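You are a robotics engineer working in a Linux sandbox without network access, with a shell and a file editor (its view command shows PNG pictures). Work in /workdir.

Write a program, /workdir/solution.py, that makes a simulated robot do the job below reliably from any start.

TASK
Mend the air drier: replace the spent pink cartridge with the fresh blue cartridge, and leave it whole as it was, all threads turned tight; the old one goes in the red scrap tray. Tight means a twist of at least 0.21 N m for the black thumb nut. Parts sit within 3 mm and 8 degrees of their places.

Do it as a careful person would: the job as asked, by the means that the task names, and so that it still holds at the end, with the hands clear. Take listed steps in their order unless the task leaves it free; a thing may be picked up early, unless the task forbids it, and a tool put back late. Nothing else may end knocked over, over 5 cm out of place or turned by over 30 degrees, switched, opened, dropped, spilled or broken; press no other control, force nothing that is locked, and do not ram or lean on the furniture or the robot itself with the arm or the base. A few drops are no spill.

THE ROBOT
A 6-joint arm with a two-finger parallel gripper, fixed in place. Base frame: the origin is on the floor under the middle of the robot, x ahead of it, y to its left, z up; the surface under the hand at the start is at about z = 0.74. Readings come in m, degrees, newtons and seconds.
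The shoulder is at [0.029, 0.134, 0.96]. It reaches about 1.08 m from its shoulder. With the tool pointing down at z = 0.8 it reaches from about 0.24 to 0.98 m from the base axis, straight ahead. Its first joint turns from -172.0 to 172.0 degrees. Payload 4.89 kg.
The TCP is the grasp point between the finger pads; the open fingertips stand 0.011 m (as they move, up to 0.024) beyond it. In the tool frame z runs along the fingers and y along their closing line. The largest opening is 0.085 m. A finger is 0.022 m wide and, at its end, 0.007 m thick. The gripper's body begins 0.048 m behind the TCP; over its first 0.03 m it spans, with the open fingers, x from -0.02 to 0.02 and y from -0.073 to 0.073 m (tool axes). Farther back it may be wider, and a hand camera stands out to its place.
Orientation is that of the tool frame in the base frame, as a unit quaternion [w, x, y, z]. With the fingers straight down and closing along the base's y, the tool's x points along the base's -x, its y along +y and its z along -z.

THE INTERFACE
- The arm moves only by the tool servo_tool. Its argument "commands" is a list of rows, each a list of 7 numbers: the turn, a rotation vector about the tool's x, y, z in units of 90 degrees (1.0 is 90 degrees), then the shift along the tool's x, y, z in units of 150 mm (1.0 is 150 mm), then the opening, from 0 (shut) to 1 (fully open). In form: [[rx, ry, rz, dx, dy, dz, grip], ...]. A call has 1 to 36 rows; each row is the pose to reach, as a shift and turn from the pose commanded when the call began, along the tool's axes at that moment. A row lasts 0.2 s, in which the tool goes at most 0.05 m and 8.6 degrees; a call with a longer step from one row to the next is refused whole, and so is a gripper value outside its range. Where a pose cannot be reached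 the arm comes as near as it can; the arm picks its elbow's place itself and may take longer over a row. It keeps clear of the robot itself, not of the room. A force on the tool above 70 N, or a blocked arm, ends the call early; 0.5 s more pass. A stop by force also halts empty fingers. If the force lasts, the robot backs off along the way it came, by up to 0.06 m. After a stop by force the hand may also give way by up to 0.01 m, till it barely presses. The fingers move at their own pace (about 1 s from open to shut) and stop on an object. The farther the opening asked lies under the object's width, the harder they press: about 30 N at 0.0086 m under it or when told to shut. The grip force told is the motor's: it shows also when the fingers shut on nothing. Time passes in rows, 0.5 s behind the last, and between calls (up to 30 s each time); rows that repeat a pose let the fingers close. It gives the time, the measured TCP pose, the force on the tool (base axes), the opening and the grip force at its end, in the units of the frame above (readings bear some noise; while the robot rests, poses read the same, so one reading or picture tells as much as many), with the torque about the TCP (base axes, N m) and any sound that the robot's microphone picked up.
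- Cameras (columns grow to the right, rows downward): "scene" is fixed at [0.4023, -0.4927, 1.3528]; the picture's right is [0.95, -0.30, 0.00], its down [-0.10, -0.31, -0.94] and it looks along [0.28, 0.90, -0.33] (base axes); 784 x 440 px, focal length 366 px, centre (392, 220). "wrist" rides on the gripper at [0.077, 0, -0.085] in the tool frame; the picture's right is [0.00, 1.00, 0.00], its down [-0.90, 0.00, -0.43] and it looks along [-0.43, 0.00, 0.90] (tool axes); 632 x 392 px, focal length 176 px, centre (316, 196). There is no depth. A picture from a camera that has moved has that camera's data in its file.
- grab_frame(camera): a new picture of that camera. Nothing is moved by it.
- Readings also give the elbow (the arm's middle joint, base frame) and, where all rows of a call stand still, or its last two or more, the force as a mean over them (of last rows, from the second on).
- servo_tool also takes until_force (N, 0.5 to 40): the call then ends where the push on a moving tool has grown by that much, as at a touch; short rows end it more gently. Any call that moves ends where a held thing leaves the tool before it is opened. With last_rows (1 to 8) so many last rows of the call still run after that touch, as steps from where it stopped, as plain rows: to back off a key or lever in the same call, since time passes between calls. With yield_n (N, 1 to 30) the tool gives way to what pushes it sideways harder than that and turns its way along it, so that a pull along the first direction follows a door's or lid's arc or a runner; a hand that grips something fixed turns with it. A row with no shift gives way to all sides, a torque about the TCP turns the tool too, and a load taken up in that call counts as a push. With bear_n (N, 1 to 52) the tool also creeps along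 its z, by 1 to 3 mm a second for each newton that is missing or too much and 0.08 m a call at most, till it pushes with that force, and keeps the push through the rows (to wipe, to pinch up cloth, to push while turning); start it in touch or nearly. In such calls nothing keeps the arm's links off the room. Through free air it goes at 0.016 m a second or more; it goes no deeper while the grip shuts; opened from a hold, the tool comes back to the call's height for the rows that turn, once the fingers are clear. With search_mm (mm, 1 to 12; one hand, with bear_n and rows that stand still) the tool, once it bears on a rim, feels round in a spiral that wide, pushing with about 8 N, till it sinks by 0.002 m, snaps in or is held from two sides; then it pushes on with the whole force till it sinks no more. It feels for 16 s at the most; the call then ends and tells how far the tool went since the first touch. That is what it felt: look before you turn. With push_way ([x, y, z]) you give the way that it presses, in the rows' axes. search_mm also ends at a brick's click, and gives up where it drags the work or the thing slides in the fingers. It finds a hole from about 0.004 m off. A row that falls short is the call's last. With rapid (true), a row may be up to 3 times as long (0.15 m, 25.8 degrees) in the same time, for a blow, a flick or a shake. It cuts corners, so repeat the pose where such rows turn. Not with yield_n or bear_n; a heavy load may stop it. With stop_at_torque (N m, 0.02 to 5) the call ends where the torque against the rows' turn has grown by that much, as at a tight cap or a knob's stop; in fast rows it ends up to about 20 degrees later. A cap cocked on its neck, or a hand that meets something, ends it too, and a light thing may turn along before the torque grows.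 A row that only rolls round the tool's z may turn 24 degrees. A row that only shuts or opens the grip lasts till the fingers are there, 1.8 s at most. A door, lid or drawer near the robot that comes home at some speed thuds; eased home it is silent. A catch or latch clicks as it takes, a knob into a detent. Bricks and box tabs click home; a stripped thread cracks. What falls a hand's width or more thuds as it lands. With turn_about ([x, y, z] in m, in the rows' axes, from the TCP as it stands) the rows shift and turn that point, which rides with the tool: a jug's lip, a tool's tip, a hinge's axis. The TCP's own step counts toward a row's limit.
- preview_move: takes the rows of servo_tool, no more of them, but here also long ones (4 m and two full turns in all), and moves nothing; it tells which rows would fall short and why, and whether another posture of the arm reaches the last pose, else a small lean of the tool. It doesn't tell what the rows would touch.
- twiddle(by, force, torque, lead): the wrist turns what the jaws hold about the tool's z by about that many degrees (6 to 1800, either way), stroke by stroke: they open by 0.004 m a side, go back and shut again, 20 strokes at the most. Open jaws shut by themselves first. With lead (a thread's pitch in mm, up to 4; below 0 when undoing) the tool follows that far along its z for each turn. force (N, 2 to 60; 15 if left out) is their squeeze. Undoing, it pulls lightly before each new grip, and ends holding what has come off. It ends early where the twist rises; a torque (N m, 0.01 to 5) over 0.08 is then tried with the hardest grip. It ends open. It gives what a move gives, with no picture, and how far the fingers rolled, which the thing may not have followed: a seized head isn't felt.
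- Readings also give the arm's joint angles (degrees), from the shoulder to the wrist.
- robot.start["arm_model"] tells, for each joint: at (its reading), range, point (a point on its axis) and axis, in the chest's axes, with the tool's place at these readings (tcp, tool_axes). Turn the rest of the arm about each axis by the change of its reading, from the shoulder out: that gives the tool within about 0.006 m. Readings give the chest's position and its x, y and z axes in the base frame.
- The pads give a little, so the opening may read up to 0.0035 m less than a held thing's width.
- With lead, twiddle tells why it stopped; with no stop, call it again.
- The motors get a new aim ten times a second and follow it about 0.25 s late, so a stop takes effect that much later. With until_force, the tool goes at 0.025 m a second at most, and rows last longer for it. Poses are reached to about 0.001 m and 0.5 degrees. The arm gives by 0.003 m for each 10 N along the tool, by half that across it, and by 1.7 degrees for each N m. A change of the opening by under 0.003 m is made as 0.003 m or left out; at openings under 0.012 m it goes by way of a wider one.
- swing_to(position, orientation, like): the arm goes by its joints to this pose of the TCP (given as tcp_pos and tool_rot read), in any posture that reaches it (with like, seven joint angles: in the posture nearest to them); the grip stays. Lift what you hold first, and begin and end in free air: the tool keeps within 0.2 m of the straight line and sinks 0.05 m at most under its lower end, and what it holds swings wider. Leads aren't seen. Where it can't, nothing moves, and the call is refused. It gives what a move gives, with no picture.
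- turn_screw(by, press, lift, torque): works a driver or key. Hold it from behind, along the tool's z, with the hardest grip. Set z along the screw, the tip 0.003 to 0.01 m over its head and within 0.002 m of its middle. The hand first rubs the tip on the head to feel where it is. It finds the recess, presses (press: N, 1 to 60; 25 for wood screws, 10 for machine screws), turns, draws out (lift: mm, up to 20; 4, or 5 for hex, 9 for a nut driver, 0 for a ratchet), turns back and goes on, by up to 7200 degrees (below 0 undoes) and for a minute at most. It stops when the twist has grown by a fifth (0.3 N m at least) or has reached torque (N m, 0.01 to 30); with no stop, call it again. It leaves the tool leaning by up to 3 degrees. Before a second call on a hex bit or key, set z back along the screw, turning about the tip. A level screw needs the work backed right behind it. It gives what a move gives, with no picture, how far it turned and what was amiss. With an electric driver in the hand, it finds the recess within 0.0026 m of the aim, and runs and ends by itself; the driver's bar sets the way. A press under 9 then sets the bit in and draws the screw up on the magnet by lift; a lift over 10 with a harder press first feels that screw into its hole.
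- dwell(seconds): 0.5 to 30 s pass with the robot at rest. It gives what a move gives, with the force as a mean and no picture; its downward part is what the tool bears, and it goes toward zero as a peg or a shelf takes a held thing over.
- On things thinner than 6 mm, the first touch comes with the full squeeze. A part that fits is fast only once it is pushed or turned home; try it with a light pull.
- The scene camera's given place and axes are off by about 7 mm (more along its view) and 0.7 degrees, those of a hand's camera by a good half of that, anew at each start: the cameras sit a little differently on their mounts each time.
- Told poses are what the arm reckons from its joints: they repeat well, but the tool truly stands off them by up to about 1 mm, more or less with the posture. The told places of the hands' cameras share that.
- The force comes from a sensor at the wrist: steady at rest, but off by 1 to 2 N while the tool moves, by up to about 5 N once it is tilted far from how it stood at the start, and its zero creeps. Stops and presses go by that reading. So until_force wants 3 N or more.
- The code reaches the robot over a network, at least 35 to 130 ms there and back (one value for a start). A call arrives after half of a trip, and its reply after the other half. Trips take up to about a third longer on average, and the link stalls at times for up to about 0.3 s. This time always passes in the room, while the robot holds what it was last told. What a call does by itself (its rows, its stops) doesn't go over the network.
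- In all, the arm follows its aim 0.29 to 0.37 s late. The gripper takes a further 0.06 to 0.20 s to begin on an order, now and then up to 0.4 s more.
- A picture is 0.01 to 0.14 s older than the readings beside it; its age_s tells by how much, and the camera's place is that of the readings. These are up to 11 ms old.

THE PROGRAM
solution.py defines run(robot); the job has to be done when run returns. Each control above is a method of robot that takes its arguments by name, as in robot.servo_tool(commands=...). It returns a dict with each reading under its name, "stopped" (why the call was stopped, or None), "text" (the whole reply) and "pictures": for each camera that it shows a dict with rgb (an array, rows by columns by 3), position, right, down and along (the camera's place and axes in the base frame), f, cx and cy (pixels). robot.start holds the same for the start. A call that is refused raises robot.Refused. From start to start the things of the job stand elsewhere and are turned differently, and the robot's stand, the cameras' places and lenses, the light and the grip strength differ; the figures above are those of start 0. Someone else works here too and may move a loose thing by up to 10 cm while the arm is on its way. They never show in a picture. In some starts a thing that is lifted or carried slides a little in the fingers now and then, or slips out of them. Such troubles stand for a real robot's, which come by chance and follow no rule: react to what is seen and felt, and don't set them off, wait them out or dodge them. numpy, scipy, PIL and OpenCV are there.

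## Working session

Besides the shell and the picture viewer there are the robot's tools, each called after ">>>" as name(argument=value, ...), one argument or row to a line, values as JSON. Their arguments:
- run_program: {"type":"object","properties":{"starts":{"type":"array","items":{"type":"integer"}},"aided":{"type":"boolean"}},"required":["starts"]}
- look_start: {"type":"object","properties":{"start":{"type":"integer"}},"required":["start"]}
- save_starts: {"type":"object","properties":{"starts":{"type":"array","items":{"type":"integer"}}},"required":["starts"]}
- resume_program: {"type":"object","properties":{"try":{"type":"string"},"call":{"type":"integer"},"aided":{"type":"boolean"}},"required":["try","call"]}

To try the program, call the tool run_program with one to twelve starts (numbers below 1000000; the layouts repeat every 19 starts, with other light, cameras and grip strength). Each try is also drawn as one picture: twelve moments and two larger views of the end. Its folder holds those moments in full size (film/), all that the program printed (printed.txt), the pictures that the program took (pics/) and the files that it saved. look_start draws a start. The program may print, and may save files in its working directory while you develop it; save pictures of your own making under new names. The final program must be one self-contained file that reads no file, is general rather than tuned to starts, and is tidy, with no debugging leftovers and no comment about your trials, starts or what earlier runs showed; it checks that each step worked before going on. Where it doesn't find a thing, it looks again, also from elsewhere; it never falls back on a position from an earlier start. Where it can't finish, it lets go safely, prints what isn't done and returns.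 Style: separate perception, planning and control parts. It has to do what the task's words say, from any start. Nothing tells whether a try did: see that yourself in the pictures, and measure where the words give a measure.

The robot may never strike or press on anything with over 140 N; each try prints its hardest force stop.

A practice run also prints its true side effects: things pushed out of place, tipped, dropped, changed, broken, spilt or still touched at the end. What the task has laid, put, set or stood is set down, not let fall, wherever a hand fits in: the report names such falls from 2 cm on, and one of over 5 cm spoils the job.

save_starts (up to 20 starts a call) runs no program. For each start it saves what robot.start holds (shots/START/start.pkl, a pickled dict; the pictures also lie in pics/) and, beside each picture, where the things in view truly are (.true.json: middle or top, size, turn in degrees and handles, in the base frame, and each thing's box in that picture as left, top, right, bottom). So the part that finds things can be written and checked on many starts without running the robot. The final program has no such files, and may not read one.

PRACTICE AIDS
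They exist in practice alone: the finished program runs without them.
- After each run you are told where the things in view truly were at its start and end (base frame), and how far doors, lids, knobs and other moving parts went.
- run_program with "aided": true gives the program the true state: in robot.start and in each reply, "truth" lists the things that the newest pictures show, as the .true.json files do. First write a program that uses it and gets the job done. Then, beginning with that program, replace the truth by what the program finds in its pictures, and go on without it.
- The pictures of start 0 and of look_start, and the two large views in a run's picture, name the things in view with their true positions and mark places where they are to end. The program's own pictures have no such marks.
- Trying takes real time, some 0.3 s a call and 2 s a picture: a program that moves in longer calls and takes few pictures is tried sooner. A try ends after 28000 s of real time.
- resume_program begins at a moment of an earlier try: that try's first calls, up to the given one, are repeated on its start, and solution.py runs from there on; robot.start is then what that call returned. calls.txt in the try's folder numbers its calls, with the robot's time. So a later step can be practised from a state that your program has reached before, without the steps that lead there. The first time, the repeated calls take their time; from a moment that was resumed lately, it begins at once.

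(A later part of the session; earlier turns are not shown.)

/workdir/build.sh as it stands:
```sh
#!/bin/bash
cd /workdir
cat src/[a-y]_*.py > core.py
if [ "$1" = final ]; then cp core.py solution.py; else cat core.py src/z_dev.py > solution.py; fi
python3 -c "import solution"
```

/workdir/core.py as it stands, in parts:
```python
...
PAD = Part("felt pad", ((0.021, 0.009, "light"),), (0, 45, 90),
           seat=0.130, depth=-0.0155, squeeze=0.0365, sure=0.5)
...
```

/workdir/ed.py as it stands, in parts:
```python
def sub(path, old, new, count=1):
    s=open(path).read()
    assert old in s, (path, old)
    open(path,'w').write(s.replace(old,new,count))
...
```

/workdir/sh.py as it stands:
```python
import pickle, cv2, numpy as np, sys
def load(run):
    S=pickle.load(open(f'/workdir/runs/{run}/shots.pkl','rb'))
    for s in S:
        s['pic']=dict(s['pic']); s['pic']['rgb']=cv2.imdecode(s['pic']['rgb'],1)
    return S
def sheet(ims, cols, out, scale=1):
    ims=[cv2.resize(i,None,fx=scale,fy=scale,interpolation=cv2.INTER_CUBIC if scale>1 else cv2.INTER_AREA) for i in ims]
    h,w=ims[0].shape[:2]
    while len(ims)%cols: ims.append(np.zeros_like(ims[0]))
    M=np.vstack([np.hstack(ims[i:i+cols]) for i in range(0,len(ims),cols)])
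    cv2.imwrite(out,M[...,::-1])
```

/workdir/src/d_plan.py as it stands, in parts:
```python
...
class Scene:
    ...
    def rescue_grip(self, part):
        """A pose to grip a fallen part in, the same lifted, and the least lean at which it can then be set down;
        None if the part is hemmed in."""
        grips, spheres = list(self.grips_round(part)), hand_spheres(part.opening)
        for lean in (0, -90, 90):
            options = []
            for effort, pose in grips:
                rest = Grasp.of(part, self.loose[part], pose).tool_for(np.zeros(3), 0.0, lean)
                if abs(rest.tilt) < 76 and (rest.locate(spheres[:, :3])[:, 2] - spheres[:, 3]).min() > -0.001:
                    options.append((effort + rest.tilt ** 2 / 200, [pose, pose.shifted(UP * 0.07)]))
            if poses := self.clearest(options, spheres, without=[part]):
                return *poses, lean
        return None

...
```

```bash
cd /workdir && cat src/a_head.py src/b_percept.py
```

```text
"""Replace the cartridge of the air drier.

The drier is a stack on a tie rod: seal, felt pad, cartridge, felt pad, hood, thumb nut.
Lengths are in metres, angles in degrees, forces in newtons.
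"""
from contextlib import suppress
from dataclasses import dataclass, replace
from functools import cached_property, partial
from itertools import islice, pairwise, product

import cv2
import numpy as np
from scipy import ndimage
from scipy.optimize import least_squares, minimize
from scipy.spatial.transform import Rotation

UP = np.array([0.0, 0.0, 1.0])
NOMINAL_BENCH = 0.74
CLEARANCE = 0.02


@dataclass(frozen=True)
class Part:
    """A round part of the drier."""
    name: str
    pieces: tuple   # its cylinders from the top down, each as (radius, length, look)
    leans: tuple    # how far its axis may stand off upright when it rests on the bench
    seat: float     # height of its foot over the bench when fitted
    depth: float    # how far under its top the TCP grips it
    squeeze: float  # the opening to ask for when holding it
    sure: float     # the score from which on a match in close views is believed

    @property
    def radius(self):
        return self.pieces[0][0]

    @property
    def looks(self):
        return self.pieces[0][2]

    @cached_property
    def height(self):
        return sum(length for _, length, _ in self.pieces)

    @property
    def opening(self):
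        """The opening at which the fingers pass it freely."""
        return 2 * self.radius + 0.022

    @property
    def slack(self):
        """How far it can slide down in the fingers before it leaves them."""
        return self.depth + fingertip_reach(2 * self.radius)

    @property
    def headroom(self):
        """How high it is carried over what it must not touch."""
        return max(CLEARANCE, self.slack + 0.004)

    def rise(self, lean):
        """The height of its top over its lowest point at this lean."""
        up, out = np.cos(np.radians(lean)), abs(np.sin(np.radians(lean)))
        depths = np.cumsum([length for _, length, _ in self.pieces])
        return max(max(depth * up, (depth - length) * up) + radius * out
                   for (radius, length, _), depth in zip(self.pieces, depths))


def cartridge(name, colour):
    pieces = tuple((0.021, length, colour) for length in (0.005, 0.074, 0.005))
    return Part(name, pieces, (0, 90), seat=0.046, depth=0.010, squeeze=0.0, sure=0.33)


NUT = Part("thumb nut", ((0.0153, 0.0113, "dark"), (0.0095, 0.0087, "brass")), (0, 46, 90, 180),
           seat=0.145, depth=-0.006, squeeze=0.0, sure=0.42)
HOOD = Part("hood", ((0.028, 0.005, "light"), (0.028, 0.108, "clear")), (0, 90, 180),
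            seat=0.032, depth=0.012, squeeze=0.0, sure=0.25)
PAD = Part("felt pad", ((0.021, 0.009, "light"),), (0, 45, 90),
           seat=0.130, depth=-0.0155, squeeze=0.0365, sure=0.5)
SPENT = cartridge("spent cartridge", "pink")
FRESH = cartridge("fresh cartridge", "blue")
OLD_STACK = (SPENT, PAD, HOOD, NUT)
NEW_STACK = (FRESH, PAD, HOOD, NUT)

BORE_RADIUS = 0.0046
ROD_TOP, NUT_ENTRY = 0.158, 0.006
DRIER_TOP = NUT.seat + NUT.height
BLOCK_SIZE, BLOCK_TOP, PORT_REACH = np.array([0.11, 0.082]), 0.028, 0.075
TRAY_SIZE, TRAY_RIM, TRAY_FLOOR = np.array([0.16, 0.12]), 0.03, 0.004
LEAFLET_SIZE, LEAFLET_SLOPE = np.array([0.19, 0.42]), 2.0
THREAD_PITCH_MM = 1.25
TIGHT_TORQUE = 0.32

MOST_ROUNDS = 36

MAX_OPENING, FEELER_OPENING, FINGER_WIDTH = 0.085, 0.016, 0.022
WRIST_RADIUS, EASY_REACH = 0.065, 0.84
PALM_PLACE = np.array([0.0, 0.0, -0.068])
CAMERA_PLACE = np.array([0.0768, 0.0, -0.0851])
CAMERA_AXES = np.array([[0, 1, 0], [-0.90265, 0, -0.43037], [-0.43037, 0, 0.90265]]).T


class Setback(Exception):
    """A step went wrong and can be tried again."""


class Impasse(Exception):
    """A step cannot be done."""


def unit(vector):
    return vector / np.linalg.norm(vector, axis=-1, keepdims=True)


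def heading(angle):
    """The level unit vector(s) at this azimuth."""
    angle = np.radians(angle)
    return np.stack([np.cos(angle), np.sin(angle), np.zeros_like(angle)], axis=-1)


def azimuth_of(vector):
    return np.degrees(np.arctan2(vector[1], vector[0]))


def at_height(point, z):
    return np.array([point[0], point[1], z])


def apart(a, b):
    """The level distance between points."""
    return np.linalg.norm(np.asarray(a)[..., :2] - np.asarray(b)[..., :2], axis=-1)


def beyond(offsets, angle, size):
    """How far these offsets from its middle lie outside a level rectangle with this azimuth and size."""
    return (np.abs(offsets @ heading(np.array([angle, angle + 90])).T) - size / 2).max(axis=-1)


def wrap(angle):
    return (angle + 180.0) % 360.0 - 180.0


@dataclass(frozen=True)
class Lie:
    """How a round part lies: the middle of its top face, and its axis from foot to top."""
    top: np.ndarray
    axis: np.ndarray

    @classmethod
    def standing(cls, part, foot):
        return cls(foot + UP * part.height, UP)

    @classmethod
    def resting(cls, part, point, lean, azimuth):
        """The part at rest with its middle over this point, its top leaning toward the azimuth."""
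        axis = np.cos(np.radians(lean)) * UP + np.sin(np.radians(lean)) * heading(azimuth)
        return cls(at_height(point + axis * part.height / 2, point[2] + part.rise(lean)), axis)

    def shifted(self, shift):
        return Lie(self.top + shift, self.axis)

    def at_depth(self, depth):
        return self.top - np.multiply.outer(depth, self.axis)

    @property
    def lean(self):
        return np.degrees(np.arccos(np.clip(self.axis[2], -1, 1)))


def fingertip_reach(opening):
    """How far the fingertips stand beyond the TCP at this opening."""
    return 0.024 - 0.013 * (opening / MAX_OPENING) ** 2.3


# ----------------------------------------------------------------------------------------------
# Perception
# ----------------------------------------------------------------------------------------------

class View:
    """A picture, with the place and axes of its camera."""

    def __init__(self, picture, place=None, axes=None):
        rgb = np.asarray(picture["rgb"], np.float32)
        grey = rgb.mean(axis=2)
        typical = np.median(rgb[grey >= np.median(grey)], axis=0)
        self.rgb = rgb / typical
        self.focal = picture["f"]
        self.centre = np.array([picture["cx"], picture["cy"]]) - 0.5
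        self.place = np.asarray(picture["position"]) if place is None else place
        self.axes = np.column_stack([picture[k] for k in ("right", "down", "along")]) if axes is None else axes
        self.hidden = np.zeros(grey.shape, bool)
        self._images = {}

    def _image(self, key, make):
        if key not in self._images:
            self._images[key] = make()
        return self._images[key]

    @cached_property
    def smooth(self):
        return cv2.GaussianBlur(self.rgb, (0, 0), 0.7)

    @cached_property
    def relative(self):
        """The colours as multiples of those of the plain bench nearby."""
        plain = (self.feature("tint") < 0.15) & (self.feature("light") > 0.5)
        bench = np.clip(np.where(plain[..., None], self.smooth, 0.9) * 150, 0, 255).astype(np.uint8)
        return self.smooth * 150 / cv2.GaussianBlur(cv2.medianBlur(bench, 71).astype(np.float32), (0, 0), 5)

    def feature(self, name):
        """An image that is high where the picture has this look."""
        r, g, b = np.moveaxis(self.smooth, 2, 0)
        grey = self._image("light", lambda: (r + g + b) / 3)
        return self._image(name, {
            "light": lambda: grey,
            "dark": lambda: -grey,
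            "blue": lambda: (b - (r + g) / 2) / (grey + 0.15),
            "pink": lambda: np.minimum(r - g, 2.5 * (b - g)) / (grey + 0.15),
            "red": lambda: (r - g - 3 * np.maximum(b - g, 0)) / (grey + 0.15),
            "brass": lambda: np.minimum(g - b, r - b) / (grey + 0.15),
            "warm": lambda: ndimage.gaussian_filter((r + g - 2 * b) / (g + 0.01), 1.3),
            "tint": lambda: (self.smooth.max(axis=2) - self.smooth.min(axis=2)) / (grey + 0.15),
        }[name])

    def likeness(self, look):
        """From -1 to 1, how much each pixel has this look; 0 where the hand is in the way."""
        def make():
            shade, cool = self.relative.mean(axis=2), self.relative[..., 2] - self.relative[..., 0]
            if look in ("blue", "pink", "brass"):
                image = self.feature(look) / {"blue": 0.2, "pink": 0.07, "brass": 0.18}[look] - 1.5
            else:
                image = {"dark": np.minimum((0.62 - shade) / 0.12, (0.25 - self.feature("tint")) / 0.1),
                         "light": np.minimum((shade - 1.04) / 0.05, (0.25 - self.feature("tint")) / 0.1),
                         "clear": np.min([cool / 0.025 - 1, (0.25 - cool) / 0.05, (shade - 0.6) / 0.1], axis=0)}[look]
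            return np.clip(image, -1, 1) * ~self.hidden

        return self._image(("like", look), make)

    def edges(self, blur):
        """Two images: the cosine and the sine of twice each edge's direction, fading to 0 off the edges."""
        def make():
            dx, dy = (cv2.Scharr(self.smooth, -1, *order) / 32 for order in ((1, 0), (0, 1)))
            strongest = ndimage.maximum_filter((dx ** 2 + dy ** 2).mean(axis=2), 3) + 0.012 ** 2
            return [ndimage.gaussian_filter(image.mean(axis=2) / strongest * ~self.hidden, blur)
                    for image in (dy ** 2 - dx ** 2, -2 * dx * dy)]

        return self._image(("edges", blur), make)

    def hide(self, centres, radii):
        """Mark what these spheres cover together as hidden."""
        rims = centres[:, None] + radii[:, None, None] * (heading(np.arange(0.0, 360, 45)) @ self.axes.T)
        hull = cv2.convexHull(np.clip(self.project(rims.reshape(-1, 3)), -4000, 4000).astype(np.int32))
        self.hidden |= cv2.fillConvexPoly(np.zeros(self.hidden.shape, np.uint8), hull, 1) > 0

    def project(self, points):
        local = (points - self.place) @ self.axes
        depth = np.where(local[..., 2:] > 1e-3, local[..., 2:], 1e-9)
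        return self.centre + self.focal * local[..., :2] / depth

    def sample(self, image, points, outside=np.nan):
        """The values of an image where these points of the room appear in it."""
        return read_pixels(image, self.project(points), outside)


def read_pixels(image, pixels, outside=np.nan):
    return ndimage.map_coordinates(image, [pixels[..., 1], pixels[..., 0]], order=1, cval=outside,
                                   output=np.float32)


def level_grid(middle, half_width, cell, z):
    """Points of a level square, as rows by columns by 3."""
    steps = np.arange(-round(half_width / cell), round(half_width / cell) + 1) * cell
    x, y = np.meshgrid(middle[0] + steps, middle[1] + steps, indexing="ij")
    return np.stack([x, y, np.full_like(x, z)], axis=-1)


def peaks(score, grid, threshold, spacing, count):
    """The best separate maxima of a score over a grid, as (point, score)."""
    score, found = np.nan_to_num(score, nan=-np.inf), []
    while len(found) < count and score.max() > threshold:
        best = np.unravel_index(np.argmax(score), score.shape)
        found.append((grid[best].copy(), float(score[best])))
        score = np.where(apart(grid, grid[best]) < spacing, -np.inf, score)
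    return found


def find_driers(views, bench):
    """Likely feet of the drier: a pink column on a dark block, under a dark nut."""
    grid = level_grid((0.0, 0.0), 1.1, 0.008, bench)
    score = np.zeros(grid.shape[:2])
    for view in views:
        pink = np.clip(view.feature("pink") / 0.15, 0, 1)
        dark = np.clip((0.6 - view.feature("light")) / 0.3, 0, 1)
        column = np.mean([view.sample(pink, grid + UP * z, 0) for z in np.linspace(0.06, 0.115, 5)], axis=0)
        block = np.mean([view.sample(dark, grid + UP * 0.02 + 0.04 * way, 0)
                         for way in heading(np.arange(0.0, 360, 45))], axis=0)
        score += column * (0.2 + block) * (0.4 + view.sample(dark, grid + UP * (DRIER_TOP - 0.006), 0))
    score[apart(grid, (0, 0)) < 0.25] = 0
    return [point for point, _ in peaks(score, grid, 0.12, 0.1, 3)]


def find_tops(view, part, near, within, z):
    """Places at height z where the round top of a standing part shows, best first."""
    cell = 0.001 if within < 0.05 else 0.002
    margin = part.radius + 0.012
    grid = level_grid(near, within + margin, cell, z - face_shape(part)[1] / 2)
    offsets = level_grid((0, 0), margin, cell, 0)
    radius = apart(offsets, (0, 0))
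    sector = np.floor(np.degrees(np.arctan2(offsets[..., 1], offsets[..., 0])) % 360 / 30)

    def sector_means(image, inner, outer):
        masks = [((sector == k) & (radius >= inner) & (radius <= outer)).astype(np.float32) for k in range(12)]
        return np.array([cv2.filter2D(image, -1, mask / mask.sum()) for mask in masks])

    flat = view.sample(view.feature(part.looks), grid)
    seen = ndimage.minimum_filter(np.isfinite(flat), int(2 * part.radius / cell))
    flat = np.nan_to_num(flat)
    face = sector_means(flat, 0.55 * part.radius, 0.85 * part.radius)
    if part.looks in ("dark", "light"):
        around = sector_means(flat, part.radius + 0.003, part.radius + 0.008)
        contrast = np.sort(face - around, axis=0)
        score = contrast[1:6].mean(axis=0) - face.std(axis=0) / 2
    else:
        rim = sector_means(flat, part.radius - 0.0015, part.radius + 0.0025)
        score = np.sort(face - rim, axis=0)[1:6].mean(axis=0) * (face.min(axis=0) > 0.1)
    score[~seen | (apart(grid, near) > within)] = 0
    threshold = {"dark": 0.2, "light": 0.03, "blue": 0.1, "pink": 0.04}[part.looks]
    return [(at_height(point, z), value) for point, value in peaks(score, grid, threshold, part.radius, 3)]


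def outline(view, top, axis, radius, length, count=72):
    """Points on the rims of a cylinder that bound it in a view, with their outward image normals."""
    first = unit(np.cross(axis, [0.3, 0.9, 0.1]))
    turn = np.linspace(0, 2 * np.pi, count, endpoint=False)[:, None]
    spokes = np.cos(turn) * first + np.sin(turn) * np.cross(axis, first)
    facing = spokes @ (view.place - top) > radius
    points = top + radius * spokes - length * facing[:, None] * axis
    pixels = view.project(points)
    along = view.project(points + 1e-4 * np.cross(axis, spokes)) - pixels
    normals = unit(np.column_stack([along[:, 1], -along[:, 0]]))
    outward = view.project(points + 1e-4 * spokes) - pixels
    return points, normals * np.sign((normals * outward).sum(axis=1, keepdims=True))


def find_edges(image, pixels, normals, within, least):
    """Along each normal, the steepest fall of the image; and whether there is one."""
    steps = np.arange(-within - 2, within + 2.01, 0.25)
    profile = read_pixels(image, pixels[:, None] + normals[:, None] * steps[:, None])
    fall = np.nan_to_num(-4 * ndimage.gaussian_filter1d(profile, 2.0, axis=1, order=1))
    index = 8 + np.argmax((fall * (1 - 0.5 * (steps / (within + 2)) ** 2))[:, 8:-8], axis=1)
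    before, peak, after = (fall[np.arange(len(index)), index + k] for k in (-1, 0, 1))
    shift = np.clip(0.5 * (before - after) / np.minimum(before - 2 * peak + after, -1e-9), -1, 1)
    return pixels + normals * (steps[index] + 0.25 * shift)[:, None], peak > least


EDGE_FALL = {"dark": 0.04, "light": 0.012, "blue": 0.04, "pink": 0.02}


def face_shape(part):
    """Radius and length of the cylinder that shows the part's look from above."""
    if part is NUT:
        return part.pieces[0][:2]
    return (part.radius, 0.0015) if part.looks == "light" else (part.radius - 0.0015, 0.0)


def refine_top(view, part, top):
    """Fit the outline of a standing part; gives its top and the share of the outline that fits."""
    radius, length = face_shape(part)
    image, share = view.feature(part.looks), 0.0
    for within in (4, 2.5, 1.5):
        points, normals = outline(view, top, UP, radius, length)
        edges, good = find_edges(image, view.project(points), normals, within, EDGE_FALL[part.looks])

        def misfit(x):
            moved = view.project(points + [x[0] / 1000, x[1] / 1000, 0])
            return np.append((((moved - edges) * normals).sum(axis=1) + x[2]) * good, x[2])

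        fit = least_squares(misfit, np.zeros(3), loss="cauchy", f_scale=0.4)
        top = top + [fit.x[0] / 1000, fit.x[1] / 1000, 0]
        share = np.mean(good & (np.abs(fit.fun[:-1]) < 0.7))
    return top, share


class HandCamera:
    """The wrist camera, with a correction of its mount."""

    def __init__(self):
        self.correction = np.zeros(6)

    def mount(self, tool, correction=None):
        """Place and axes of the camera for a tool pose."""
        correction = self.correction if correction is None else correction
        turn = Rotation.from_rotvec(correction[3:], degrees=True).as_matrix()
        return tool.place + tool.axes @ (CAMERA_PLACE + correction[:3] / 1000), tool.axes @ CAMERA_AXES @ turn

    def view(self, picture, tool):
        return View(picture, *self.mount(tool))

    def calibrate(self, shots, top):
        """Fit the mount and the nut's place to (view, tool pose, first guess of the nut's top) triples."""
        def misfit(x, sightings):
            errors = [x[:3] / 12, x[3:6] / 1.5, x[8:] / 2]
            for view, tool, offsets, normals, edges, good in sightings:
                view.place, view.axes = self.mount(tool, x[:6])
                pixels = view.project(offsets + top + [x[6] / 1000, x[7] / 1000, 0])
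                errors.append((((pixels - edges) * normals).sum(axis=1) + x[8]) * good)
            return np.concatenate(errors)

        x = np.append(self.correction, np.zeros(3))
        for round_, within in enumerate((3, 3, 2, 1.5)):
            sightings = []
            for view, tool, guess in shots:
                seen = guess if round_ == 0 else top + [x[6] / 1000, x[7] / 1000, 0]
                points, normals = outline(view, seen, UP, *face_shape(NUT))
                edges, good = find_edges(view.feature("dark"), view.project(points), normals, within,
                                         EDGE_FALL["dark"])
                sightings.append((view, tool, points - seen, normals, edges, good))
            x = least_squares(misfit, x, args=(sightings,), loss="soft_l1" if round_ == 0 else "cauchy",
                              f_scale=0.5).x
            errors = misfit(x, sightings)[7:]
        self.correction = x[:6]
        fitting = (np.abs(errors) < 0.8) & np.concatenate([s[-1] for s in sightings])
        return top + [x[6] / 1000, x[7] / 1000, 0], fitting.reshape(len(shots), -1).mean(axis=1)
```

```bash
cd /workdir && cat src/c_percept2.py src/c_percept3.py src/z_dev.py ed.py exp/e3.py exp/e5.py drops.py
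```

```text
def bare_bench(view):
    """The pixels that show a plain grey surface."""
    grey = view.feature("light")
    level = cv2.medianBlur(np.clip(grey * 160, 0, 255).astype(np.uint8), 41) / 160
    slope = ndimage.gaussian_gradient_magnitude(grey, 1.0)
    return (np.abs(grey - level) < 0.12) & (slope < 0.018) & (grey > 0.5) & (view.feature("tint") < 0.1)


def map_bench(view, drier, cell=0.005):
    """A grid on the bench round the drier; at each point the distance to the nearest thing, and to the bench's rim."""
    grid = level_grid(drier, 0.45, cell, drier[2])
    labels, _ = ndimage.label(ndimage.binary_opening(bare_bench(view), iterations=1))
    pixels = view.project(grid)
    patch = ndimage.map_coordinates(labels, [pixels[..., 1], pixels[..., 0]], order=0)
    beside = patch[(apart(grid, drier) < 0.15) & (patch > 0)]
    if not beside.size:
        raise Setback("the bench was not seen clearly")
    free = patch == np.bincount(beside).argmax()
    specks, count = ndimage.label(~free)
    free |= (np.bincount(specks.ravel(), minlength=count + 1) < 6)[specks]
    hull = cv2.convexHull(np.argwhere(free.T).astype(np.int32))
    whole = cv2.fillConvexPoly(np.zeros(free.shape, np.uint8), hull, 1)
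    return grid, *(ndimage.distance_transform_edt(np.pad(mask, 1))[1:-1, 1:-1] * cell for mask in (free, whole))


def find_leaflet(views, drier):
    """The middle of the foot of the cream leaflet that leans behind the drier, and the azimuth of its lean."""
    grid, cream = level_grid(drier, 0.5, 0.005, drier[2]), []
    for view in views:
        warmth, light, tint = (view.sample(view.feature(name), grid, 0) for name in ("warm", "light", "tint"))
        pale = (light > 0.55) & (tint < 0.35)
        if (near := pale & (apart(grid, drier) < 0.15)).any():
            cream.append(np.clip((warmth - np.percentile(warmth[near], 35)) / 0.05 - 1, -1, 1) * pale)
    offsets, best = level_grid((0, 0), 0.215, 0.005, 0), (0.0, None, 0.0)
    for lean in np.arange(0.0, 360, 2):
        depth = offsets @ heading(lean)
        strips = np.sign(depth) * (beyond(offsets, lean, np.array([0.04, LEAFLET_SIZE[1]])) < 0)
        score = cv2.filter2D(np.mean(cream, axis=0), -1, strips / np.abs(strips).sum())
        score *= (grid - drier) @ heading(lean) > 0.05
        best = max(best, (score.max(), grid[np.unravel_index(score.argmax(), score.shape)], lean), key=lambda b: b[0])
    return best[1:] if best[0] > 0.2 else None


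def find_block(view, drier):
    """The azimuth of the long side of the drier's dark block."""
    offsets = level_grid((0, 0), 0.07, 0.002, BLOCK_TOP).reshape(-1, 3)
    dark = view.sample(view.likeness("dark"), drier + offsets, 0)
    return max(np.arange(0.0, 180, 3), key=lambda angle: dark[beyond(offsets, angle, BLOCK_SIZE) < 0].mean())


def find_tray(view, near, within, bench):
    """Middle and azimuth of the red tray, by matching its rim."""
    cell = 0.004
    votes = np.where(view.feature("red") > 0.45, 1.0, -1.0) * ~view.hidden
    grid = level_grid(near, within + 0.12, cell, bench + TRAY_RIM * 0.7)
    flat = view.sample(votes, grid, 0)
    offsets = level_grid((0, 0), 0.12, cell, 0)
    best = (0.0, None, 0.0)
    for angle in np.arange(0.0, 180, 5):
        out = beyond(offsets, angle, TRAY_SIZE)
        inside, around = out < 0, (out > 0.004) & (out < 0.02)
        score = cv2.filter2D(flat, -1, (inside / inside.sum() - 0.5 * around / around.sum()).astype(np.float32))
        score[apart(grid, near) > within] = -1
        index = np.unravel_index(np.argmax(score), score.shape)
        if score[index] > best[0]:
            best = (score[index], at_height(grid[index], bench), angle)
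    return best[1:] if best[0] > 0.6 else None


def visible(part, lie, eye, points):
    """Which of these points of a part its own opaque pieces do not hide from the eye."""
    rays = points[:, None] + unit(eye - points)[:, None] * np.geomspace(0.001, 0.05, 8)[:, None] - lie.top
    depth = -rays @ lie.axis
    out = np.linalg.norm(rays + depth[..., None] * lie.axis, axis=-1)
    free, start = np.ones(len(points), bool), 0.0
    for radius, length, look in part.pieces:
        if look != "clear":
            free &= ~((out < radius - 0.00005) & (depth > start) & (depth < start + length)).any(axis=1)
        start += length
    return free


def sketch(part, lie, eye):
    """What the eye sees of a part: (points, short steps along) of its edges, and (points, areas) by look."""
    toward = eye - lie.top
    first = unit(toward - (toward @ lie.axis) * lie.axis + 1e-9)
    second = np.cross(lie.axis, first)
    turn = np.linspace(0, 2 * np.pi, 24, endpoint=False)[:, None]
    spokes, rounds = np.cos(turn) * first + np.sin(turn) * second, np.cos(turn) * second - np.sin(turn) * first
    rings, lines, patches, start = set(), [], {}, 0.0
    for radius, length, look in part.pieces:
        count = int(length / 0.008) + 1
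        middles = lie.at_depth(start + (np.arange(count) + 0.5) * length / count)
        graze = min(1.0, radius / max(toward @ first, 1e-9))
        for side in (-1, 1):
            lines.append((middles + radius * (graze * first + side * np.sqrt(1 - graze ** 2) * second),
                          np.tile(lie.axis * length / count, (count, 1))))
        wall = (middles[:, None] + radius * spokes[::2]).reshape(-1, 3)
        surfaces = [(wall, np.tile(spokes[::2], (count, 1)) * radius * length / count)]
        for depth, outward in ((start, lie.axis), (start + length, -lie.axis)):
            rings.add((radius, round(depth, 4)))
            if look != "clear":
                rings.add((BORE_RADIUS, round(depth, 4)))
                surfaces.append((lie.at_depth(depth) + 0.7 * radius * spokes[::2], outward * radius ** 2 / 2))
        for points, normals in surfaces:
            areas = np.maximum((unit(eye - points) * normals).sum(axis=1), 0) * visible(part, lie, eye, points)
            patches.setdefault(look, []).append((points[areas > 0], areas[areas > 0]))
        start += length
    lines += [(lie.at_depth(depth) + radius * spokes, rounds * radius * turn[1]) for radius, depth in sorted(rings)]
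    points, steps = map(np.concatenate, zip(*lines))
    seen = visible(part, lie, eye, points)
    return (points[seen], steps[seen]), {look: [*map(np.concatenate, zip(*both))] for look, both in patches.items()}


def match(views, part, lie, shifts, blur=0.0):
    """For each shift of the part from this lie: how well the views show its edges, and its colours."""
    edge, colour = np.zeros(len(shifts)), np.zeros(len(shifts))
    for view in views:
        (points, steps), patches = sketch(part, lie, view.place)
        way = (view.project(points + steps / 2) - view.project(points - steps / 2)) @ [1, 1j]
        weights = way ** 2 / (np.abs(way) + 1e-9) / np.abs(way).sum()
        pixels = view.project(points + shifts[:, None])
        cosine, sine = (read_pixels(image, pixels, 0) for image in view.edges(blur))
        edge += cosine @ weights.real + sine @ weights.imag
        shares = {look: np.sqrt(areas.sum()) + 1e-9 for look, (_, areas) in patches.items()}
        for look, (points, areas) in patches.items():
            likeness = view.sample(view.likeness(look), points + shifts[:, None], 0)
            colour += likeness @ areas / shares[look] / sum(shares.values())
    return edge / len(views), colour / len(views)


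def polish(views, part, lie):
    """Fit the place and axis of a part to the views; gives its lie and the score of the fit."""
    middle = lie.at_depth(part.height / 2)
    first = unit(np.cross(lie.axis, [0.3, 0.9, 0.1]))
    turns = np.array([first, np.cross(lie.axis, first)]) / max(part.radius, part.height / 2)

    def varied(x):
        axis = unit(lie.axis + x[3:] / 1000 @ turns)
        return Lie(middle + x[:3] / 1000 + axis * part.height / 2, axis)

    def score(x):
        edge, colour = match(views, part, varied(x), np.zeros((1, 3)), 0.5)
        return edge[0] + 0.3 * colour[0]

    options = {"initial_simplex": 1.5 * np.eye(6, 5, -1), "xatol": 0.1, "fatol": 0.002, "maxfev": 250}
    fit = minimize(lambda x: -score(x), np.zeros(5), method="Nelder-Mead", options=options)
    return varied(fit.x), -fit.fun


def suspects(views, part, near, within, bench):
    """Points of the bench over which the views agree on the part's colours."""
    cell, found = 0.005, []
    looks = {look for _, _, look in part.pieces}
    for z in {round(part.rise(0) - 0.003, 3), part.radius}:
        grid = level_grid(near, within, cell, bench + z)
        votes = np.mean([np.max([view.sample(view.likeness(look), grid, 0) for look in looks], axis=0)
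                         for view in views], axis=0)
        size = 2 * int(0.7 * part.radius / cell) + 1
        score = ndimage.uniform_filter(votes, size) - 0.7 * ndimage.uniform_filter(votes, 3 * size + 2)
        found += peaks(score, grid, 0.35, 0.04, 4)
    return [at_height(point, bench) for point, _ in found]


def find_part(views, part, points, spread):
    """Lies near rest within spread of these points, each with the score of its fit to the views, best first."""
    shifts = level_grid((0, 0), spread, 0.003, 0).reshape(-1, 3)
    step = 15 if part.height > 0.05 else 30

    def best(options, count):
        return sorted(options, key=lambda option: -option[1])[:count]

    def options_at(point):
        for lean in part.leans:
            for azimuth in np.arange(0.0, 360, step if 0 < lean < 180 else 360):
                lie = Lie.resting(part, point, lean, azimuth)
                edge, colour = match(views, part, lie, shifts, 1.2)
                score = edge + 0.2 * colour
                yield lie.shifted(shifts[score.argmax()]), score.max()

    options = [option for point in points for option in best(options_at(point), 2 if len(points) > 1 else 4)]
    return best([polish(views, part, lie) for lie, _ in best(options, 6)], 6)


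def right_way_round(part, lie, last):
    """Tell the like ends of a pad or cartridge apart: the top is the higher, or the farther from where it stood."""
    way = UP if part is PAD or lie.lean < 45 else at_height(lie.at_depth(part.height / 2) - last, 0)
    return lie if part in (NUT, HOOD) or lie.axis @ way >= 0 else Lie(lie.at_depth(part.height), -lie.axis)


def find_slide(view, part, lie):
    """How far a held part has slid down from this lie."""
    slides = np.arange(-0.005, part.slack + 0.003, 0.0005)
    edge, _ = match([view], part, lie, -UP * slides[:, None], 1.2)
    return slides[edge.argmax()]




# ---- development logger ----
np.set_printoptions(suppress=True)
import pickle as _pickle, time as _time, traceback as _tb, inspect as _inspect
_log = open("dev.txt", "w")
_shots = []
def _say(*a):
    _log.write(" ".join(str(x) for x in a) + "\n"); _log.flush()
_SHORT = {"black thumb nut": "nut", "clear drier hood": "hood", "felt pad": "pad", "spent pink cartridge": "pink", "fresh blue cartridge": "blue", "red bowl seal": "seal", "red scrap tray": "tray"}
class _Robot:
    def __init__(s, r):
        s._r = r; s.start = r.start; s.Refused = r.Refused; s.n = 0; s.job = None; s.last = r.start; s.tr = set()
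    def __getattr__(s, name):
        f = getattr(s._r, name)
        def call(**k):
            where = ">".join(x.function for x in _inspect.stack(0)[1:9][::-1] if x.function not in ("_follow", "run", "mend", "_core_run", "call", "wrapped", "<module>", "_run_code", "_run_module_as_main") and "solution" in x.filename + "solution")
            where = ">".join(where.split(">")[-5:])
            try:
                r = f(**k)
            except Exception as e:
                _say("REFUSED", where, name, e); raise
            s.n += 1
            if name == "grab_frame":
                j = s.job
                p = r["pictures"][k["camera"]]
                _shots.append(dict(n=s.n, where=where, cam=k["camera"], pic={a: (cv2.imencode(".png", b)[1] if a == "rgb" else b) for a, b in p.items()}, reading={a: b for a, b in s.last.items() if a != "pictures"}, corr=j.camera.correction.copy(), truth=r.get("truth"),
                                   grasp=j.grasp and (j.grasp.part.name, j.grasp.top, j.grasp.tilt), drier=j.scene and j.scene.drier))
                _say(s.n, where, "PIC", k["camera"])
            elif "tcp_pos" in r:
                s.last = r
                P = Pose.from_reading(r)
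                extra = [l for l in r["text"].split("\n") if not l.startswith(("t:", "tcp_pos", "tool_rot", "ft_force", "mean force", "moment", "grip_width", "finger_force", "joint", "elbow", "chest"))]
                extra = " | ".join(extra).replace("the force on the tool changed by as much as was asked; the commanded pose now lies on the row's line, as far along as the tool got", "TOUCH")
                _say(s.n, f"t={r['t']}", where, r["tcp_pos"], np.round(P.angles, 1), "F", r.get("mean force", r["ft_force"]), "w", r["grip_width"], r["finger_force"], extra)
            if r.get("truth"):
                now = [(_SHORT[t["name"]], tuple(t["centre"]), t.get("tilt")) for t in r["truth"] if t["name"] in _SHORT]
                new = [x for x in now if x not in s.tr]
                s.tr = set(now) | {x for x in s.tr if x[0] not in [y[0] for y in now]}
                if new: _say("      T", new)
            return r
        return call
_core_run = run
def run(robot):
    r = _Robot(robot)
    init = Job.__init__
    def wrapped(self, rb):
        r.job = self; init(self, rb)
    Job.__init__ = wrapped
    sinit = Setback.__init__
    def sw(self, *a):
        _say("SETBACK", *a); sinit(self, *a)
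    Setback.__init__ = sw
    try:
        _core_run(r)
    except Exception:
        _say(_tb.format_exc()); raise
    finally:
        j = r.job
        if j.scene: _say("drier", j.scene.drier, "corr", j.camera.correction, "cpu", _time.process_time())
        _pickle.dump(_shots, open("shots.pkl", "wb"))
def sub(path, old, new, count=1):
    s=open(path).read()
    assert old in s, (path, old)
    open(path,'w').write(s.replace(old,new,count))
def cut(path, start, end=None):
    s=open(path).read(); i=s.index(start); j=s.index(end,i) if end else len(s)
    return s[i:j]
A,B,C2,C3,P,K='src/a_head.py','src/b_percept.py','src/c_percept2.py','src/c_percept3.py','src/d_plan.py','src/e_control.py'


# ---- experiment: let go of each part once, somewhere on its way ----
import random as _random
MOST_ROUNDS = 40
_follow0, _take0, _unscrew0 = Arm.follow, Job.take, Job.unscrew
_st = dict(job=None, left=None, used=set(), phase=None)
_persist0 = Job.persist
def _persist(self, step, done):
    _st["job"] = self; _st["phase"] = id(step)
    ok = _persist0(self, step, done)
    return ok
Job.persist = _persist
def _follow(self, poses, **o):
    j = _st["job"]
    if j is None or j.grasp is None or o or _inspect.stack(0)[1].function != "carry":
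        return _follow0(self, poses, **o)
    if _st["phase"] not in _st["used"]:
        _st["used"].add(_st["phase"])
        if len(_st["used"]) == 1: _random.seed(int(j.scene.drier[0] * 1e7) + SEED)
        _st["left"] = _random.randint(2, 20 if j.grasp.part in (NUT, PAD) else 30)
    if _st["left"] is None:
        return _follow0(self, poses, **o)
    if _st["left"] >= len(poses) or _st["left"] > 33:
        _st["left"] -= len(poses)
        if _st["left"] < 0: _st["left"] = 0
        return _follow0(self, poses, **o)
    k, part = _st["left"], j.grasp.part
    _st["left"] = None
    rows = [self._row(p) for p in poses[:k + 2]]
    for r in rows[k:]: r[-1] = (2 * part.radius + 0.006) / MAX_OPENING
    self.reading = self.robot.servo_tool(commands=rows)
    self.aim = self.pose
    _say("DROP", part.name, np.round(j.grasp.foot(self.aim) - j.scene.drier, 3))
    self.opening = 0.01
    _follow0(self, [self.aim] * 2)
    return True
Arm.follow = _follow
_recover0 = Job.recover
def _recover(self, part):
    _recover0(self, part)
    s = self.scene
    lie = s.loose.get(part) or s.stack.get(part)
    _say("FOUND", part.name, "rod" if part in s.stack else "", lie and (np.round(lie.at_depth(part.height / 2), 3), round(lie.lean)))
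Job.recover = _recover
print = lambda *a: _say("PRINT", *a) if str(a[0]).startswith("Setback") else (_say("PRINT", *a), __import__("builtins").print(*a))
SEED = 2


# ---- experiment: aim beside the rod ----
import random as _random
_travel0 = Job.travel
_seen = {}
def _travel(self, goal):
    if _inspect.stack(0)[1].function == "slide_on":
        if not _seen: _random.seed(int(self.scene.drier[0] * 1e7))
        name = self.grasp.part.name
        _seen[name] = _seen.get(name, 0) + 1
        if _seen[name] <= 3 and name == 'felt pad':
            off = _random.uniform(0.002, 0.005) * heading(_random.uniform(0, 360))
            _say("OFFSET", name, np.round(off * 1000, 1), round(np.linalg.norm(off) * 1000, 1))
            goal = goal.shifted(off)
    return _travel0(self, goal)
Job.travel = _travel

_recover0 = Job.recover
def _recover(self, part):
    _recover0(self, part)
    s = self.scene
    lie = s.loose.get(part) or s.stack.get(part)
    _say("FOUND", part.name, "rod" if part in s.stack else "", lie and (np.round(lie.at_depth(part.height / 2), 3), round(lie.lean)))
Job.recover = _recover
print = lambda *a: _say("PRINT", *a) if str(a[0]).startswith("Setback") else (_say("PRINT", *a), __import__("builtins").print(*a))
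import sys,glob,re,ast,numpy as np
SH={"thumb nut":"nut","hood":"hood","felt pad":"pad","spent cartridge":"pink","fresh cartridge":"blue"}
for d in sorted(sum((glob.glob('runs/'+p) for p in sys.argv[1:]),[]),key=lambda s:(s[:8],int(s.split('start')[1]))):
    L=open(d+'/dev.txt').read().split('\n'); dr=np.array(re.search(r'drier \[(.*?)\]','\n'.join(L[-3:]))[1].split(),float)
    print(d[5:]); last={}; out=[]; n=0
    for l in L:
        m=re.match(r'(\d+) ',l)
        if m: n=int(m[1])
        if l.startswith('      T'):
            for a,c,t in ast.literal_eval(l[8:]):
                c=np.array(c)-dr
                if a=='pad' and np.hypot(*c[:2])<.004 and abs(c[2]-.041)<.003: continue
                last[a]=(c,t)
        elif l.startswith('DROP'):
            m=re.match(r'DROP (.*?) \[(.*?)\]',l); p=np.array(m[2].split(),float)*1000
            out.append(f"\n  {n} DROP {SH[m[1]]} r{np.hypot(*p[:2]):.0f} h{p[2]:.0f}"); dp=p
        elif l.startswith('FOUND'):
            name=SH[re.match(r'FOUND (thumb nut|hood|felt pad|\w+ cartridge)',l)[1]]
            c,t=last.get(name,(np.zeros(3),None))
            m=re.search(r'array\(\[(.*?)\]\), (\d+)',l)
            if ' rod ' in l: s=f"rod"
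            elif m: s=f"e{np.linalg.norm(np.array(m[1].split(','),float)-dr-c)*1000:.0f}/{m[2]}"
            else: s="NONE"
            if s!='rod': s=f"{name}(r{np.hypot(*c[:2])*1000:.0f} z{c[2]*1000:.0f} t{t}):"+s
            if not out or out[-1]!=s: out.append(s)
        elif l.startswith(('SETBACK','PRINT Stuck')) and 'has left' not in l:
            s='['+re.sub(r'\b(the|is|SETBACK|PRINT) ','',l)[:40]+']'
            if s not in out[-4:]: out.append(s)
        elif 'drag>feel' in l and out[-1]!='DRAG': out.append('DRAG')
    print(' '.join(out)[1:1500])
```

```bash
cd /workdir && cat t10.py lg.py pv.py; python3 drops.py '020_start17'; grep -n "FOUND\|rescue" runs/020_start17/dev.txt | cut -c1-200 | head -40
```

```text
from falls import *
import time
def scene_of(r):
    S=load(r); d=S[-1]['drier']; n=int(r.split('start')[1])%19
    R=Reach(pickle.load(open(f'shots/{n}/start.pkl','rb'))); sc=Scene(R,d)
    V=[view_of(dict(s,corr=S[-1]['corr'])) for s in S[:6]]
    sc.grid,sc.room,sc.inland=map_bench(V[0],d); sc.block=find_block(V[1],d); sc.leaflet=find_leaflet(V,d)
    sc.tray=next(filter(None,(find_tray(v,d,0.5,d[2]) for v in V)))
    b=[t['centre'] for s in S[:6] for t in s['truth'] if 'blue' in t['name']][0]
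    sc.loose[FRESH]=Lie.standing(FRESH,at_height(b,d[2]))
    return sc,V,S
if __name__=='__main__':
    ims=[]
    for r in sys.argv[1:]:
        sc,V,S=scene_of(r); im=S[0]['pic']['rgb'].copy()
        for p in (NUT,HOOD,PAD):
            f=sc.parking_place(p); sc.loose[p]=Lie.standing(p,f)
            cv2.putText(im,p.name.split()[-1][0],tuple(V[0].project(f).astype(int)+[-4,4]),0,0.6,(255,255,0),2)
        ims.append(im[40:340,100:532])
    sheet(ims,4,'pics/a.png',0.9)
import sys,re
def short(l):
    l=l.rstrip().replace('persist>','').replace('carry>','').replace('follow','').replace('the commanded pose is now the measured one','').replace("stopped in row","row")
    l=re.sub(r"[\[\]\(\)',]",'',l); l=re.sub(r' +',' ',l); l=re.sub(r'(?<![\d.])(-?)0\.',r'\1.',l)
    return l[:200]
run=sys.argv[1]; L=open(f'/workdir/runs/{run}/dev.txt').read().split('\n')
if len(sys.argv)>3 and sys.argv[2]!='s':
    a,b=int(sys.argv[2]),int(sys.argv[3]); n=0
    for l in L:
        m=re.match(r'(\d+) ',l)
        if m: n=int(m[1])
        if a<=n<=b: print(short(l))
else:
    before,after=(int(sys.argv[3]),int(sys.argv[4])) if len(sys.argv)>3 else (6,6)
    keep=set()
    for i,l in enumerate(L):
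        if l.startswith(('SETBACK','Traceback','REFUSED')) and 'no room there' not in l: keep|=set(range(i-before,i+after+1))
    last=-1
    for i in sorted(keep):
        if 0<=i<len(L):
            if i!=last+1: print('...')
            print(short(L[i])); last=i
# pv.py RUN n1 n2 ... : sheet of shots
from sh import *
run=sys.argv[1]; out=[]
cur=run; S={s['n']:s for s in load(run)}
for a in sys.argv[2:]:
    if 'start' in a: S={s['n']:s for s in load(a)}; continue
    im=S[int(a)]['pic']['rgb'].copy(); cv2.putText(im,a,(5,20),0,0.6,(255,255,0),2); out.append(im[:330,60:572])
sheet(out,3,'pics/a.png',0.85)
020_start17
od [fingers missed felt pad] pad(r185 z4 t0):e2/3 rod pad(r193 z21 t90):e1/89 pad(r185 z21 t90):e3/87 pad(r182 z21 t90):e4/87 pad(r182 z21 t90):e316/81 [Stuck: hand cannot get at fallen felt pa] [Stuck: drier not ready for hood.] [Stuck: drier not ready for thumb nut.]
113:FOUND fresh cartridge rod (array([0.768, 0.41 , 0.829]), 0)
139:FOUND felt pad  (array([0.652, 0.265, 0.746]), 3)
172:FOUND felt pad rod (array([0.768, 0.41 , 0.906]), 0)
188:FOUND felt pad rod (array([0.768, 0.41 , 0.907]), 0)
219:FOUND felt pad  (array([0.651, 0.256, 0.761]), 89)
222:161 t=564.9 fit>fetch>rescue>grip>follow [0.6716, 0.2051, 0.9535] [111.3   0.1   0.1] F [0.59, 0.37, -0.87] w 0.064 0.1 
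223:162 t=571.9 rescue>_travel>travel>carry>follow [0.6511, 0.2562, 0.8412] [-96.3   0.1   0.1] F [0.74, 0.21, -0.89] w 0.064 0.0 
224:163 t=576.3 fetch>rescue>take>feel>follow [0.6511, 0.2561, 0.7716] [-96.3   0.2   0.1] F [0.3, 0.3, 0.1] w 0.064 0.0 
225:164 t=578.1 fetch>rescue>take>grip>follow [0.6511, 0.2561, 0.7717] [-96.3   0.1   0.1] F [0.49, 0.3, 0.12] w 0.0366 1.8 
226:165 t=579.9 fetch>rescue>lift>carry>follow [0.651, 0.2562, 0.8012] [-96.3   0.1   0.1] F [0.9, 0.4, -0.9] w 0.0366 2.4 
228:166 fetch>rescue>park>refresh>look PIC wrist
249:FOUND felt pad  (array([0.652, 0.264, 0.764]), 87)
252:186 t=630.4 fit>fetch>rescue>grip>follow [0.674, 0.2104, 0.9574] [112.    0.2   0.1] F [0.28, 0.67, -0.25] w 0.0644 0.0 
253:187 t=634.8 rescue>_travel>travel>carry>follow [0.6518, 0.2636, 0.8447] [12.7  0.2 -0.3] F [0.68, 0.33, 0.28] w 0.0644 0.1 
254:188 t=639.2 fetch>rescue>take>feel>follow [0.652, 0.2639, 0.7745] [12.7  0.2 -0.3] F [0.9, 0.7, 0.1] w 0.0644 0.0 
255:189 t=640.9 fetch>rescue>take>grip>follow [0.652, 0.2639, 0.7744] [12.7  0.2 -0.3] F [1.01, 0.51, -0.08] w 0.0374 2.7 
257:190 t=642.7 fetch>rescue>lift>carry>follow [0.6519, 0.2636, 0.8048] [12.7 -0.2 -0.3] F [0.9, -0.3, 0.0] w 0.0374 2.1 
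259:191 fetch>rescue>park>refresh>look PIC wrist
281:FOUND felt pad  (array([0.654, 0.265, 0.764]), 87)
284:211 t=690.8 fit>fetch>rescue>grip>follow [0.677, 0.2089, 0.9603] [111.9   0.2   0.1] F [0.27, 0.25, -0.59] w 0.064 0.0 
285:212 t=695.3 rescue>_travel>travel>carry>follow [0.6544, 0.2646, 0.8439] [13.2  0.1 -0.2] F [0.96, 0.3, -0.55] w 0.064 0.0 
286:213 t=699.7 fetch>rescue>take>feel>follow [0.6544, 0.2647, 0.7743] [13.3  0.1 -0.2] F [0.8, 1.3, 0.0] w 0.064 0.0 
287:214 t=701.9 fetch>rescue>take>grip>follow [0.6544, 0.2647, 0.7743] [13.3  0.1 -0.2] F [0.99, 1.33, 0.17] w 0.0374 2.7 stopped in row 2: the held thing left the tool; the commanded pose is now the 
289:215 t=703.1 fetch>rescue>take>grip>follow [0.6544, 0.2647, 0.7743] [13.3  0.1 -0.2] F [1.01, 1.35, 0.15] w 0.0374 2.6 
290:216 t=704.9 fetch>rescue>lift>carry>follow [0.6539, 0.2646, 0.8047] [13.3  0.1 -0.2] F [0.8, 0.2, -0.4] w 0.0374 2.4 
292:217 fetch>rescue>park>refresh>look PIC wrist
347:FOUND felt pad  (array([0.971, 0.291, 0.763]), 81)
```

```bash
cd /workdir && python3 - <<'E'
from ed import *
sub(P,"""        for lean in (0, -90, 90):
            options = []""","""        for lean in np.array([0, -1, 1]) * (45 if part is PAD else 90):
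            options = []""")
E
./build.sh; python3 lg.py 020_start17 218 270 | cut -c1-130 | grep -v follow | tail -50
```

```text
229 t=737.8 study>_travel>travel> .8082 .4787 .9477 -77.5 -. . F 1.19 .16 -.6 w .0847 .1
230 _recover>recover>search_bench>study>look PIC wrist
231 t=742.0 study>_travel>travel> .8274 .4468 .9486 22.4 . .2 F .91 .23 -.41 w .0847 .1
232 _recover>recover>search_bench>study>look PIC wrist
233 t=746.1 study>_travel>travel> .8491 .4016 .9486 122.4 .1 .1 F .74 .16 -.38 w .0847 .1
234 _recover>recover>search_bench>study>look PIC wrist
 T pad .656 .266 .761 90
235 t=754.6 study>_travel>travel> .7603 .4501 .9488 -79.4 .2 .1 F .97 .42 -.54 w .0847 .0
236 recover>search_bench>leads>study>look PIC wrist
237 t=758.5 study>_travel>travel> .7302 .3954 .9485 20.6 . .2 F .72 .61 -.8 w .0847 .0
238 recover>search_bench>leads>study>look PIC wrist
 T pad .656 .266 .761 90
239 t=762.5 study>_travel>travel> .7889 .3749 .9487 120.7 -. .3 F .46 .55 -.55 w .0847 .0
240 recover>search_bench>leads>study>look PIC wrist
241 t=774.0 study>_travel>travel> .6947 .5051 1.0216 -79.2 .1 .1 F 1.33 .54 -.65 w .0847 .1
242 _recover>recover>search_bench>study>look PIC wrist
243 t=777.3 study>_travel>travel> .6252 .4338 1.022 -9.3 .1 .1 F .84 .35 -.88 w .0847 .2
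244 _recover>recover>search_bench>study>look PIC wrist
245 t=780.6 study>_travel>travel> .6686 .3439 1.0222 60.7 .2 . F .62 .27 -.12 w .0847 .1
246 _recover>recover>search_bench>study>look PIC wrist
247 t=788.5 study>_travel>travel> .791 .4743 .9944 -96. .3 .2 F 1.05 .13 -.08 w .0847 .0
248 _recover>recover>search_bench>study>look PIC wrist
249 t=795.7 study>_travel>travel> .8527 .3581 .994 123.7 -. . F .63 .67 -.09 w .0847 .0
250 _recover>recover>search_bench>study>look PIC wrist
251 t=798.6 study>_travel>travel> .8368 .3948 .9949 180.5 . .1 F .61 .09 -.59 w .0847 .1
252 _recover>recover>search_bench>study>look PIC wrist
253 t=809.2 study>_travel>travel> .7822 .268 1.07 -98. -.2 .1 F .8 .8 -.1 w .0847 .0
254 t=810.6 study>_travel>travel> .7823 .268 1.0702 -98. -.2 -. F 1.05 .69 -.05 w .0847 .0
255 search_bench>leads>sweep>study>look PIC wrist
256 t=814.8 study>_travel>travel> .6593 .1567 1.0709 1.9 -.2 -.2 F .54 .4 -.45 w .0847 .0
257 search_bench>leads>sweep>study>look PIC wrist
258 t=818.7 study>_travel>travel> .7903 .0539 1.0704 101.9 .2 .1 F .77 .5 -.32 w .0847 .1
259 search_bench>leads>sweep>study>look PIC wrist
260 t=829.9 study>_travel>travel> .8896 .3112 .9435 -90.3 .1 -.2 F .84 .04 -.19 w .0847 .3
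261 _recover>recover>search_bench>study>look PIC wrist
262 t=834.1 study>_travel>travel> .9043 .2772 .9431 9.4 -. -.1 F .88 .18 -.41 w .0847 .1
263 _recover>recover>search_bench>study>look PIC wrist
264 t=838.1 study>_travel>travel> .9182 .2243 .9431 109.6 .1 .1 F .49 .4 -.92 w .0847 .1
265 _recover>recover>search_bench>study>look PIC wrist
 T pad .656 .266 .761 90
FOUND felt pad array.971 .291 .763 81
266 fit>fetch>refresh>look PIC wrist
267 t=841.9 fit>fetch>grip> .9182 .2244 .9431 109.6 .1 .1 F .34 .39 -1.12 w .0699 .0
PRINT Stuck: the hand cannot get at the fallen felt pad.
PRINT Stuck: the drier is not ready for the hood.
PRINT Stuck: the drier is not ready for the thumb nut.
268 t=847.2 withdraw>_travel>travel> .6367 .3601 1.0996 20.7 .1 .1 F .47 .74 .01 w .0699 .1
PRINT Not done: fit the felt pad; fit the hood; fit the thumb nut.
drier .76783908 .41016825 .7404791 corr 3.87552819 .9898527 .05878364 .31070255 -.05922552 .281281 cpu 62.405862749
```

```bash
cd /workdir && python3 lg.py 020_start17 217 229 | cut -c1-130; cat sh.py falls.py | head -60; python3 pv.py 020_start17 222 224 226 261 263 265
```

```text
217 fetch>rescue>park>refresh>look PIC wrist
218 t=706.7 set_down>_travel>travel> .6524 .2652 .7918 12.2 3.6 -.1 F 1.54 .23 .18 w .0374 2.7
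 T pad .655 .266 .778 87
219 t=708.8 park>set_down>lower>feel> .6529 .2651 .7726 12.2 3.6 -.1 F .5 .6 -.2 w .0374 2.3 row 7: TOUCH
 T pad .656 .266 .762 90
220 t=710.4 park>set_down>release>grip> .6529 .2651 .7727 12.2 3.6 -.1 F .46 .38 .02 w .064 .1
 T pad .656 .266 .761 90
221 t=712.3 set_down>release>lift> .652 .265 .8124 12.2 3.6 -.1 F .6 -.3 -.9 w .064 .1
222 t=713.9 _recover>recover>grip> .652 .265 .8123 12.2 3.6 -.1 F .82 .07 -.87 w .0847 .1
223 t=719.1 study>_travel>travel> .6551 .3734 1.071 -87.7 -.2 -.2 F .86 -.29 -.07 w .0847 .0
224 search_bench>leads>sweep>study>look PIC wrist
225 t=723.3 study>_travel>travel> .5522 .2426 1.0711 12. -.1 .1 F .97 .32 -.47 w .0847 .1
226 search_bench>leads>sweep>study>look PIC wrist
227 t=727.3 study>_travel>travel> .6994 .1651 1.0705 112. .2 -.1 F .69 .4 -.77 w .0847 .2
228 search_bench>leads>sweep>study>look PIC wrist
229 t=737.8 study>_travel>travel> .8082 .4787 .9477 -77.5 -. . F 1.19 .16 -.6 w .0847 .1
import pickle, cv2, numpy as np, sys
def load(run):
    S=pickle.load(open(f'/workdir/runs/{run}/shots.pkl','rb'))
    for s in S:
        s['pic']=dict(s['pic']); s['pic']['rgb']=cv2.imdecode(s['pic']['rgb'],1)
    return S
def sheet(ims, cols, out, scale=1):
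    ims=[cv2.resize(i,None,fx=scale,fy=scale,interpolation=cv2.INTER_CUBIC if scale>1 else cv2.INTER_AREA) for i in ims]
    h,w=ims[0].shape[:2]
    while len(ims)%cols: ims.append(np.zeros_like(ims[0]))
    M=np.vstack([np.hstack(ims[i:i+cols]) for i in range(0,len(ims),cols)])
    cv2.imwrite(out,M[...,::-1])
from sh import *
import glob, re, ast
from core import *
NAMES={"thumb nut":NUT,"hood":HOOD,"felt pad":PAD,"spent cartridge":SPENT,"fresh cartridge":FRESH}
def view_of(s):
    cam=HandCamera(); cam.correction=s['corr']
    return cam.view(s['pic'],Pose.from_reading(s['reading']))
def cases(pattern='012_*'):
    for d in sorted(glob.glob('runs/'+pattern)):
        run=d.split('/')[1]; S={s['n']:s for s in load(run)}
        cur=None; out=[]
        for l in open(d+'/dev.txt'):
            if l.startswith('DROP'):
                m=re.match(r'DROP (.*?) \[(.*?)\]',l); cur=dict(run=run,part=NAMES[m[1]],drop=np.array(m[2].split(),float),wide=[],near=[],truth=None); out.append(cur)
            elif l.startswith('LANDED'):
                t=ast.literal_eval(l[l.index('['):]); cur['truth']=t[0] if t else {}
            elif 'study>look PIC' in l:
                cur['wide' if cur['truth'] is None else 'near'].append(S[int(l.split()[0])])
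        yield from out
def masked(s):
    v=view_of(s); T=Pose.from_reading(s['reading']); sp=finger_spheres(s['reading']['grip_width'])
    v.hide(T.locate(sp[:,:3]),sp[:,3]); return v
def draw(s,v,part,lie,R=60,k=3):
    (p,st),_=sketch(part,lie,v.place)
    u,w=v.project(lie.at_depth(part.height/2)).astype(int)
    u=np.clip(u,0,631);w=np.clip(w,0,391)
    im=cv2.resize(cv2.copyMakeBorder(s['pic']['rgb'],R,R,R,R,0)[w:w+2*R,u:u+2*R],None,fx=k,fy=k,interpolation=cv2.INTER_CUBIC)
    for q in v.project(p):
        x,y=((q-[u-R,w-R]+0.5)*k).astype(int); cv2.circle(im,(int(x),int(y)),1,(0,255,0),-1)
    return imTraceback (most recent call last):
  File "/workdir/pv.py", line 7, in <module>
    im=S[int(a)]['pic']['rgb'].copy(); cv2.putText(im,a,(5,20),0,0.6,(255,255,0),2); out.append(im[:330,60:572])
       ~^^^^^^^^
KeyError: 222
```

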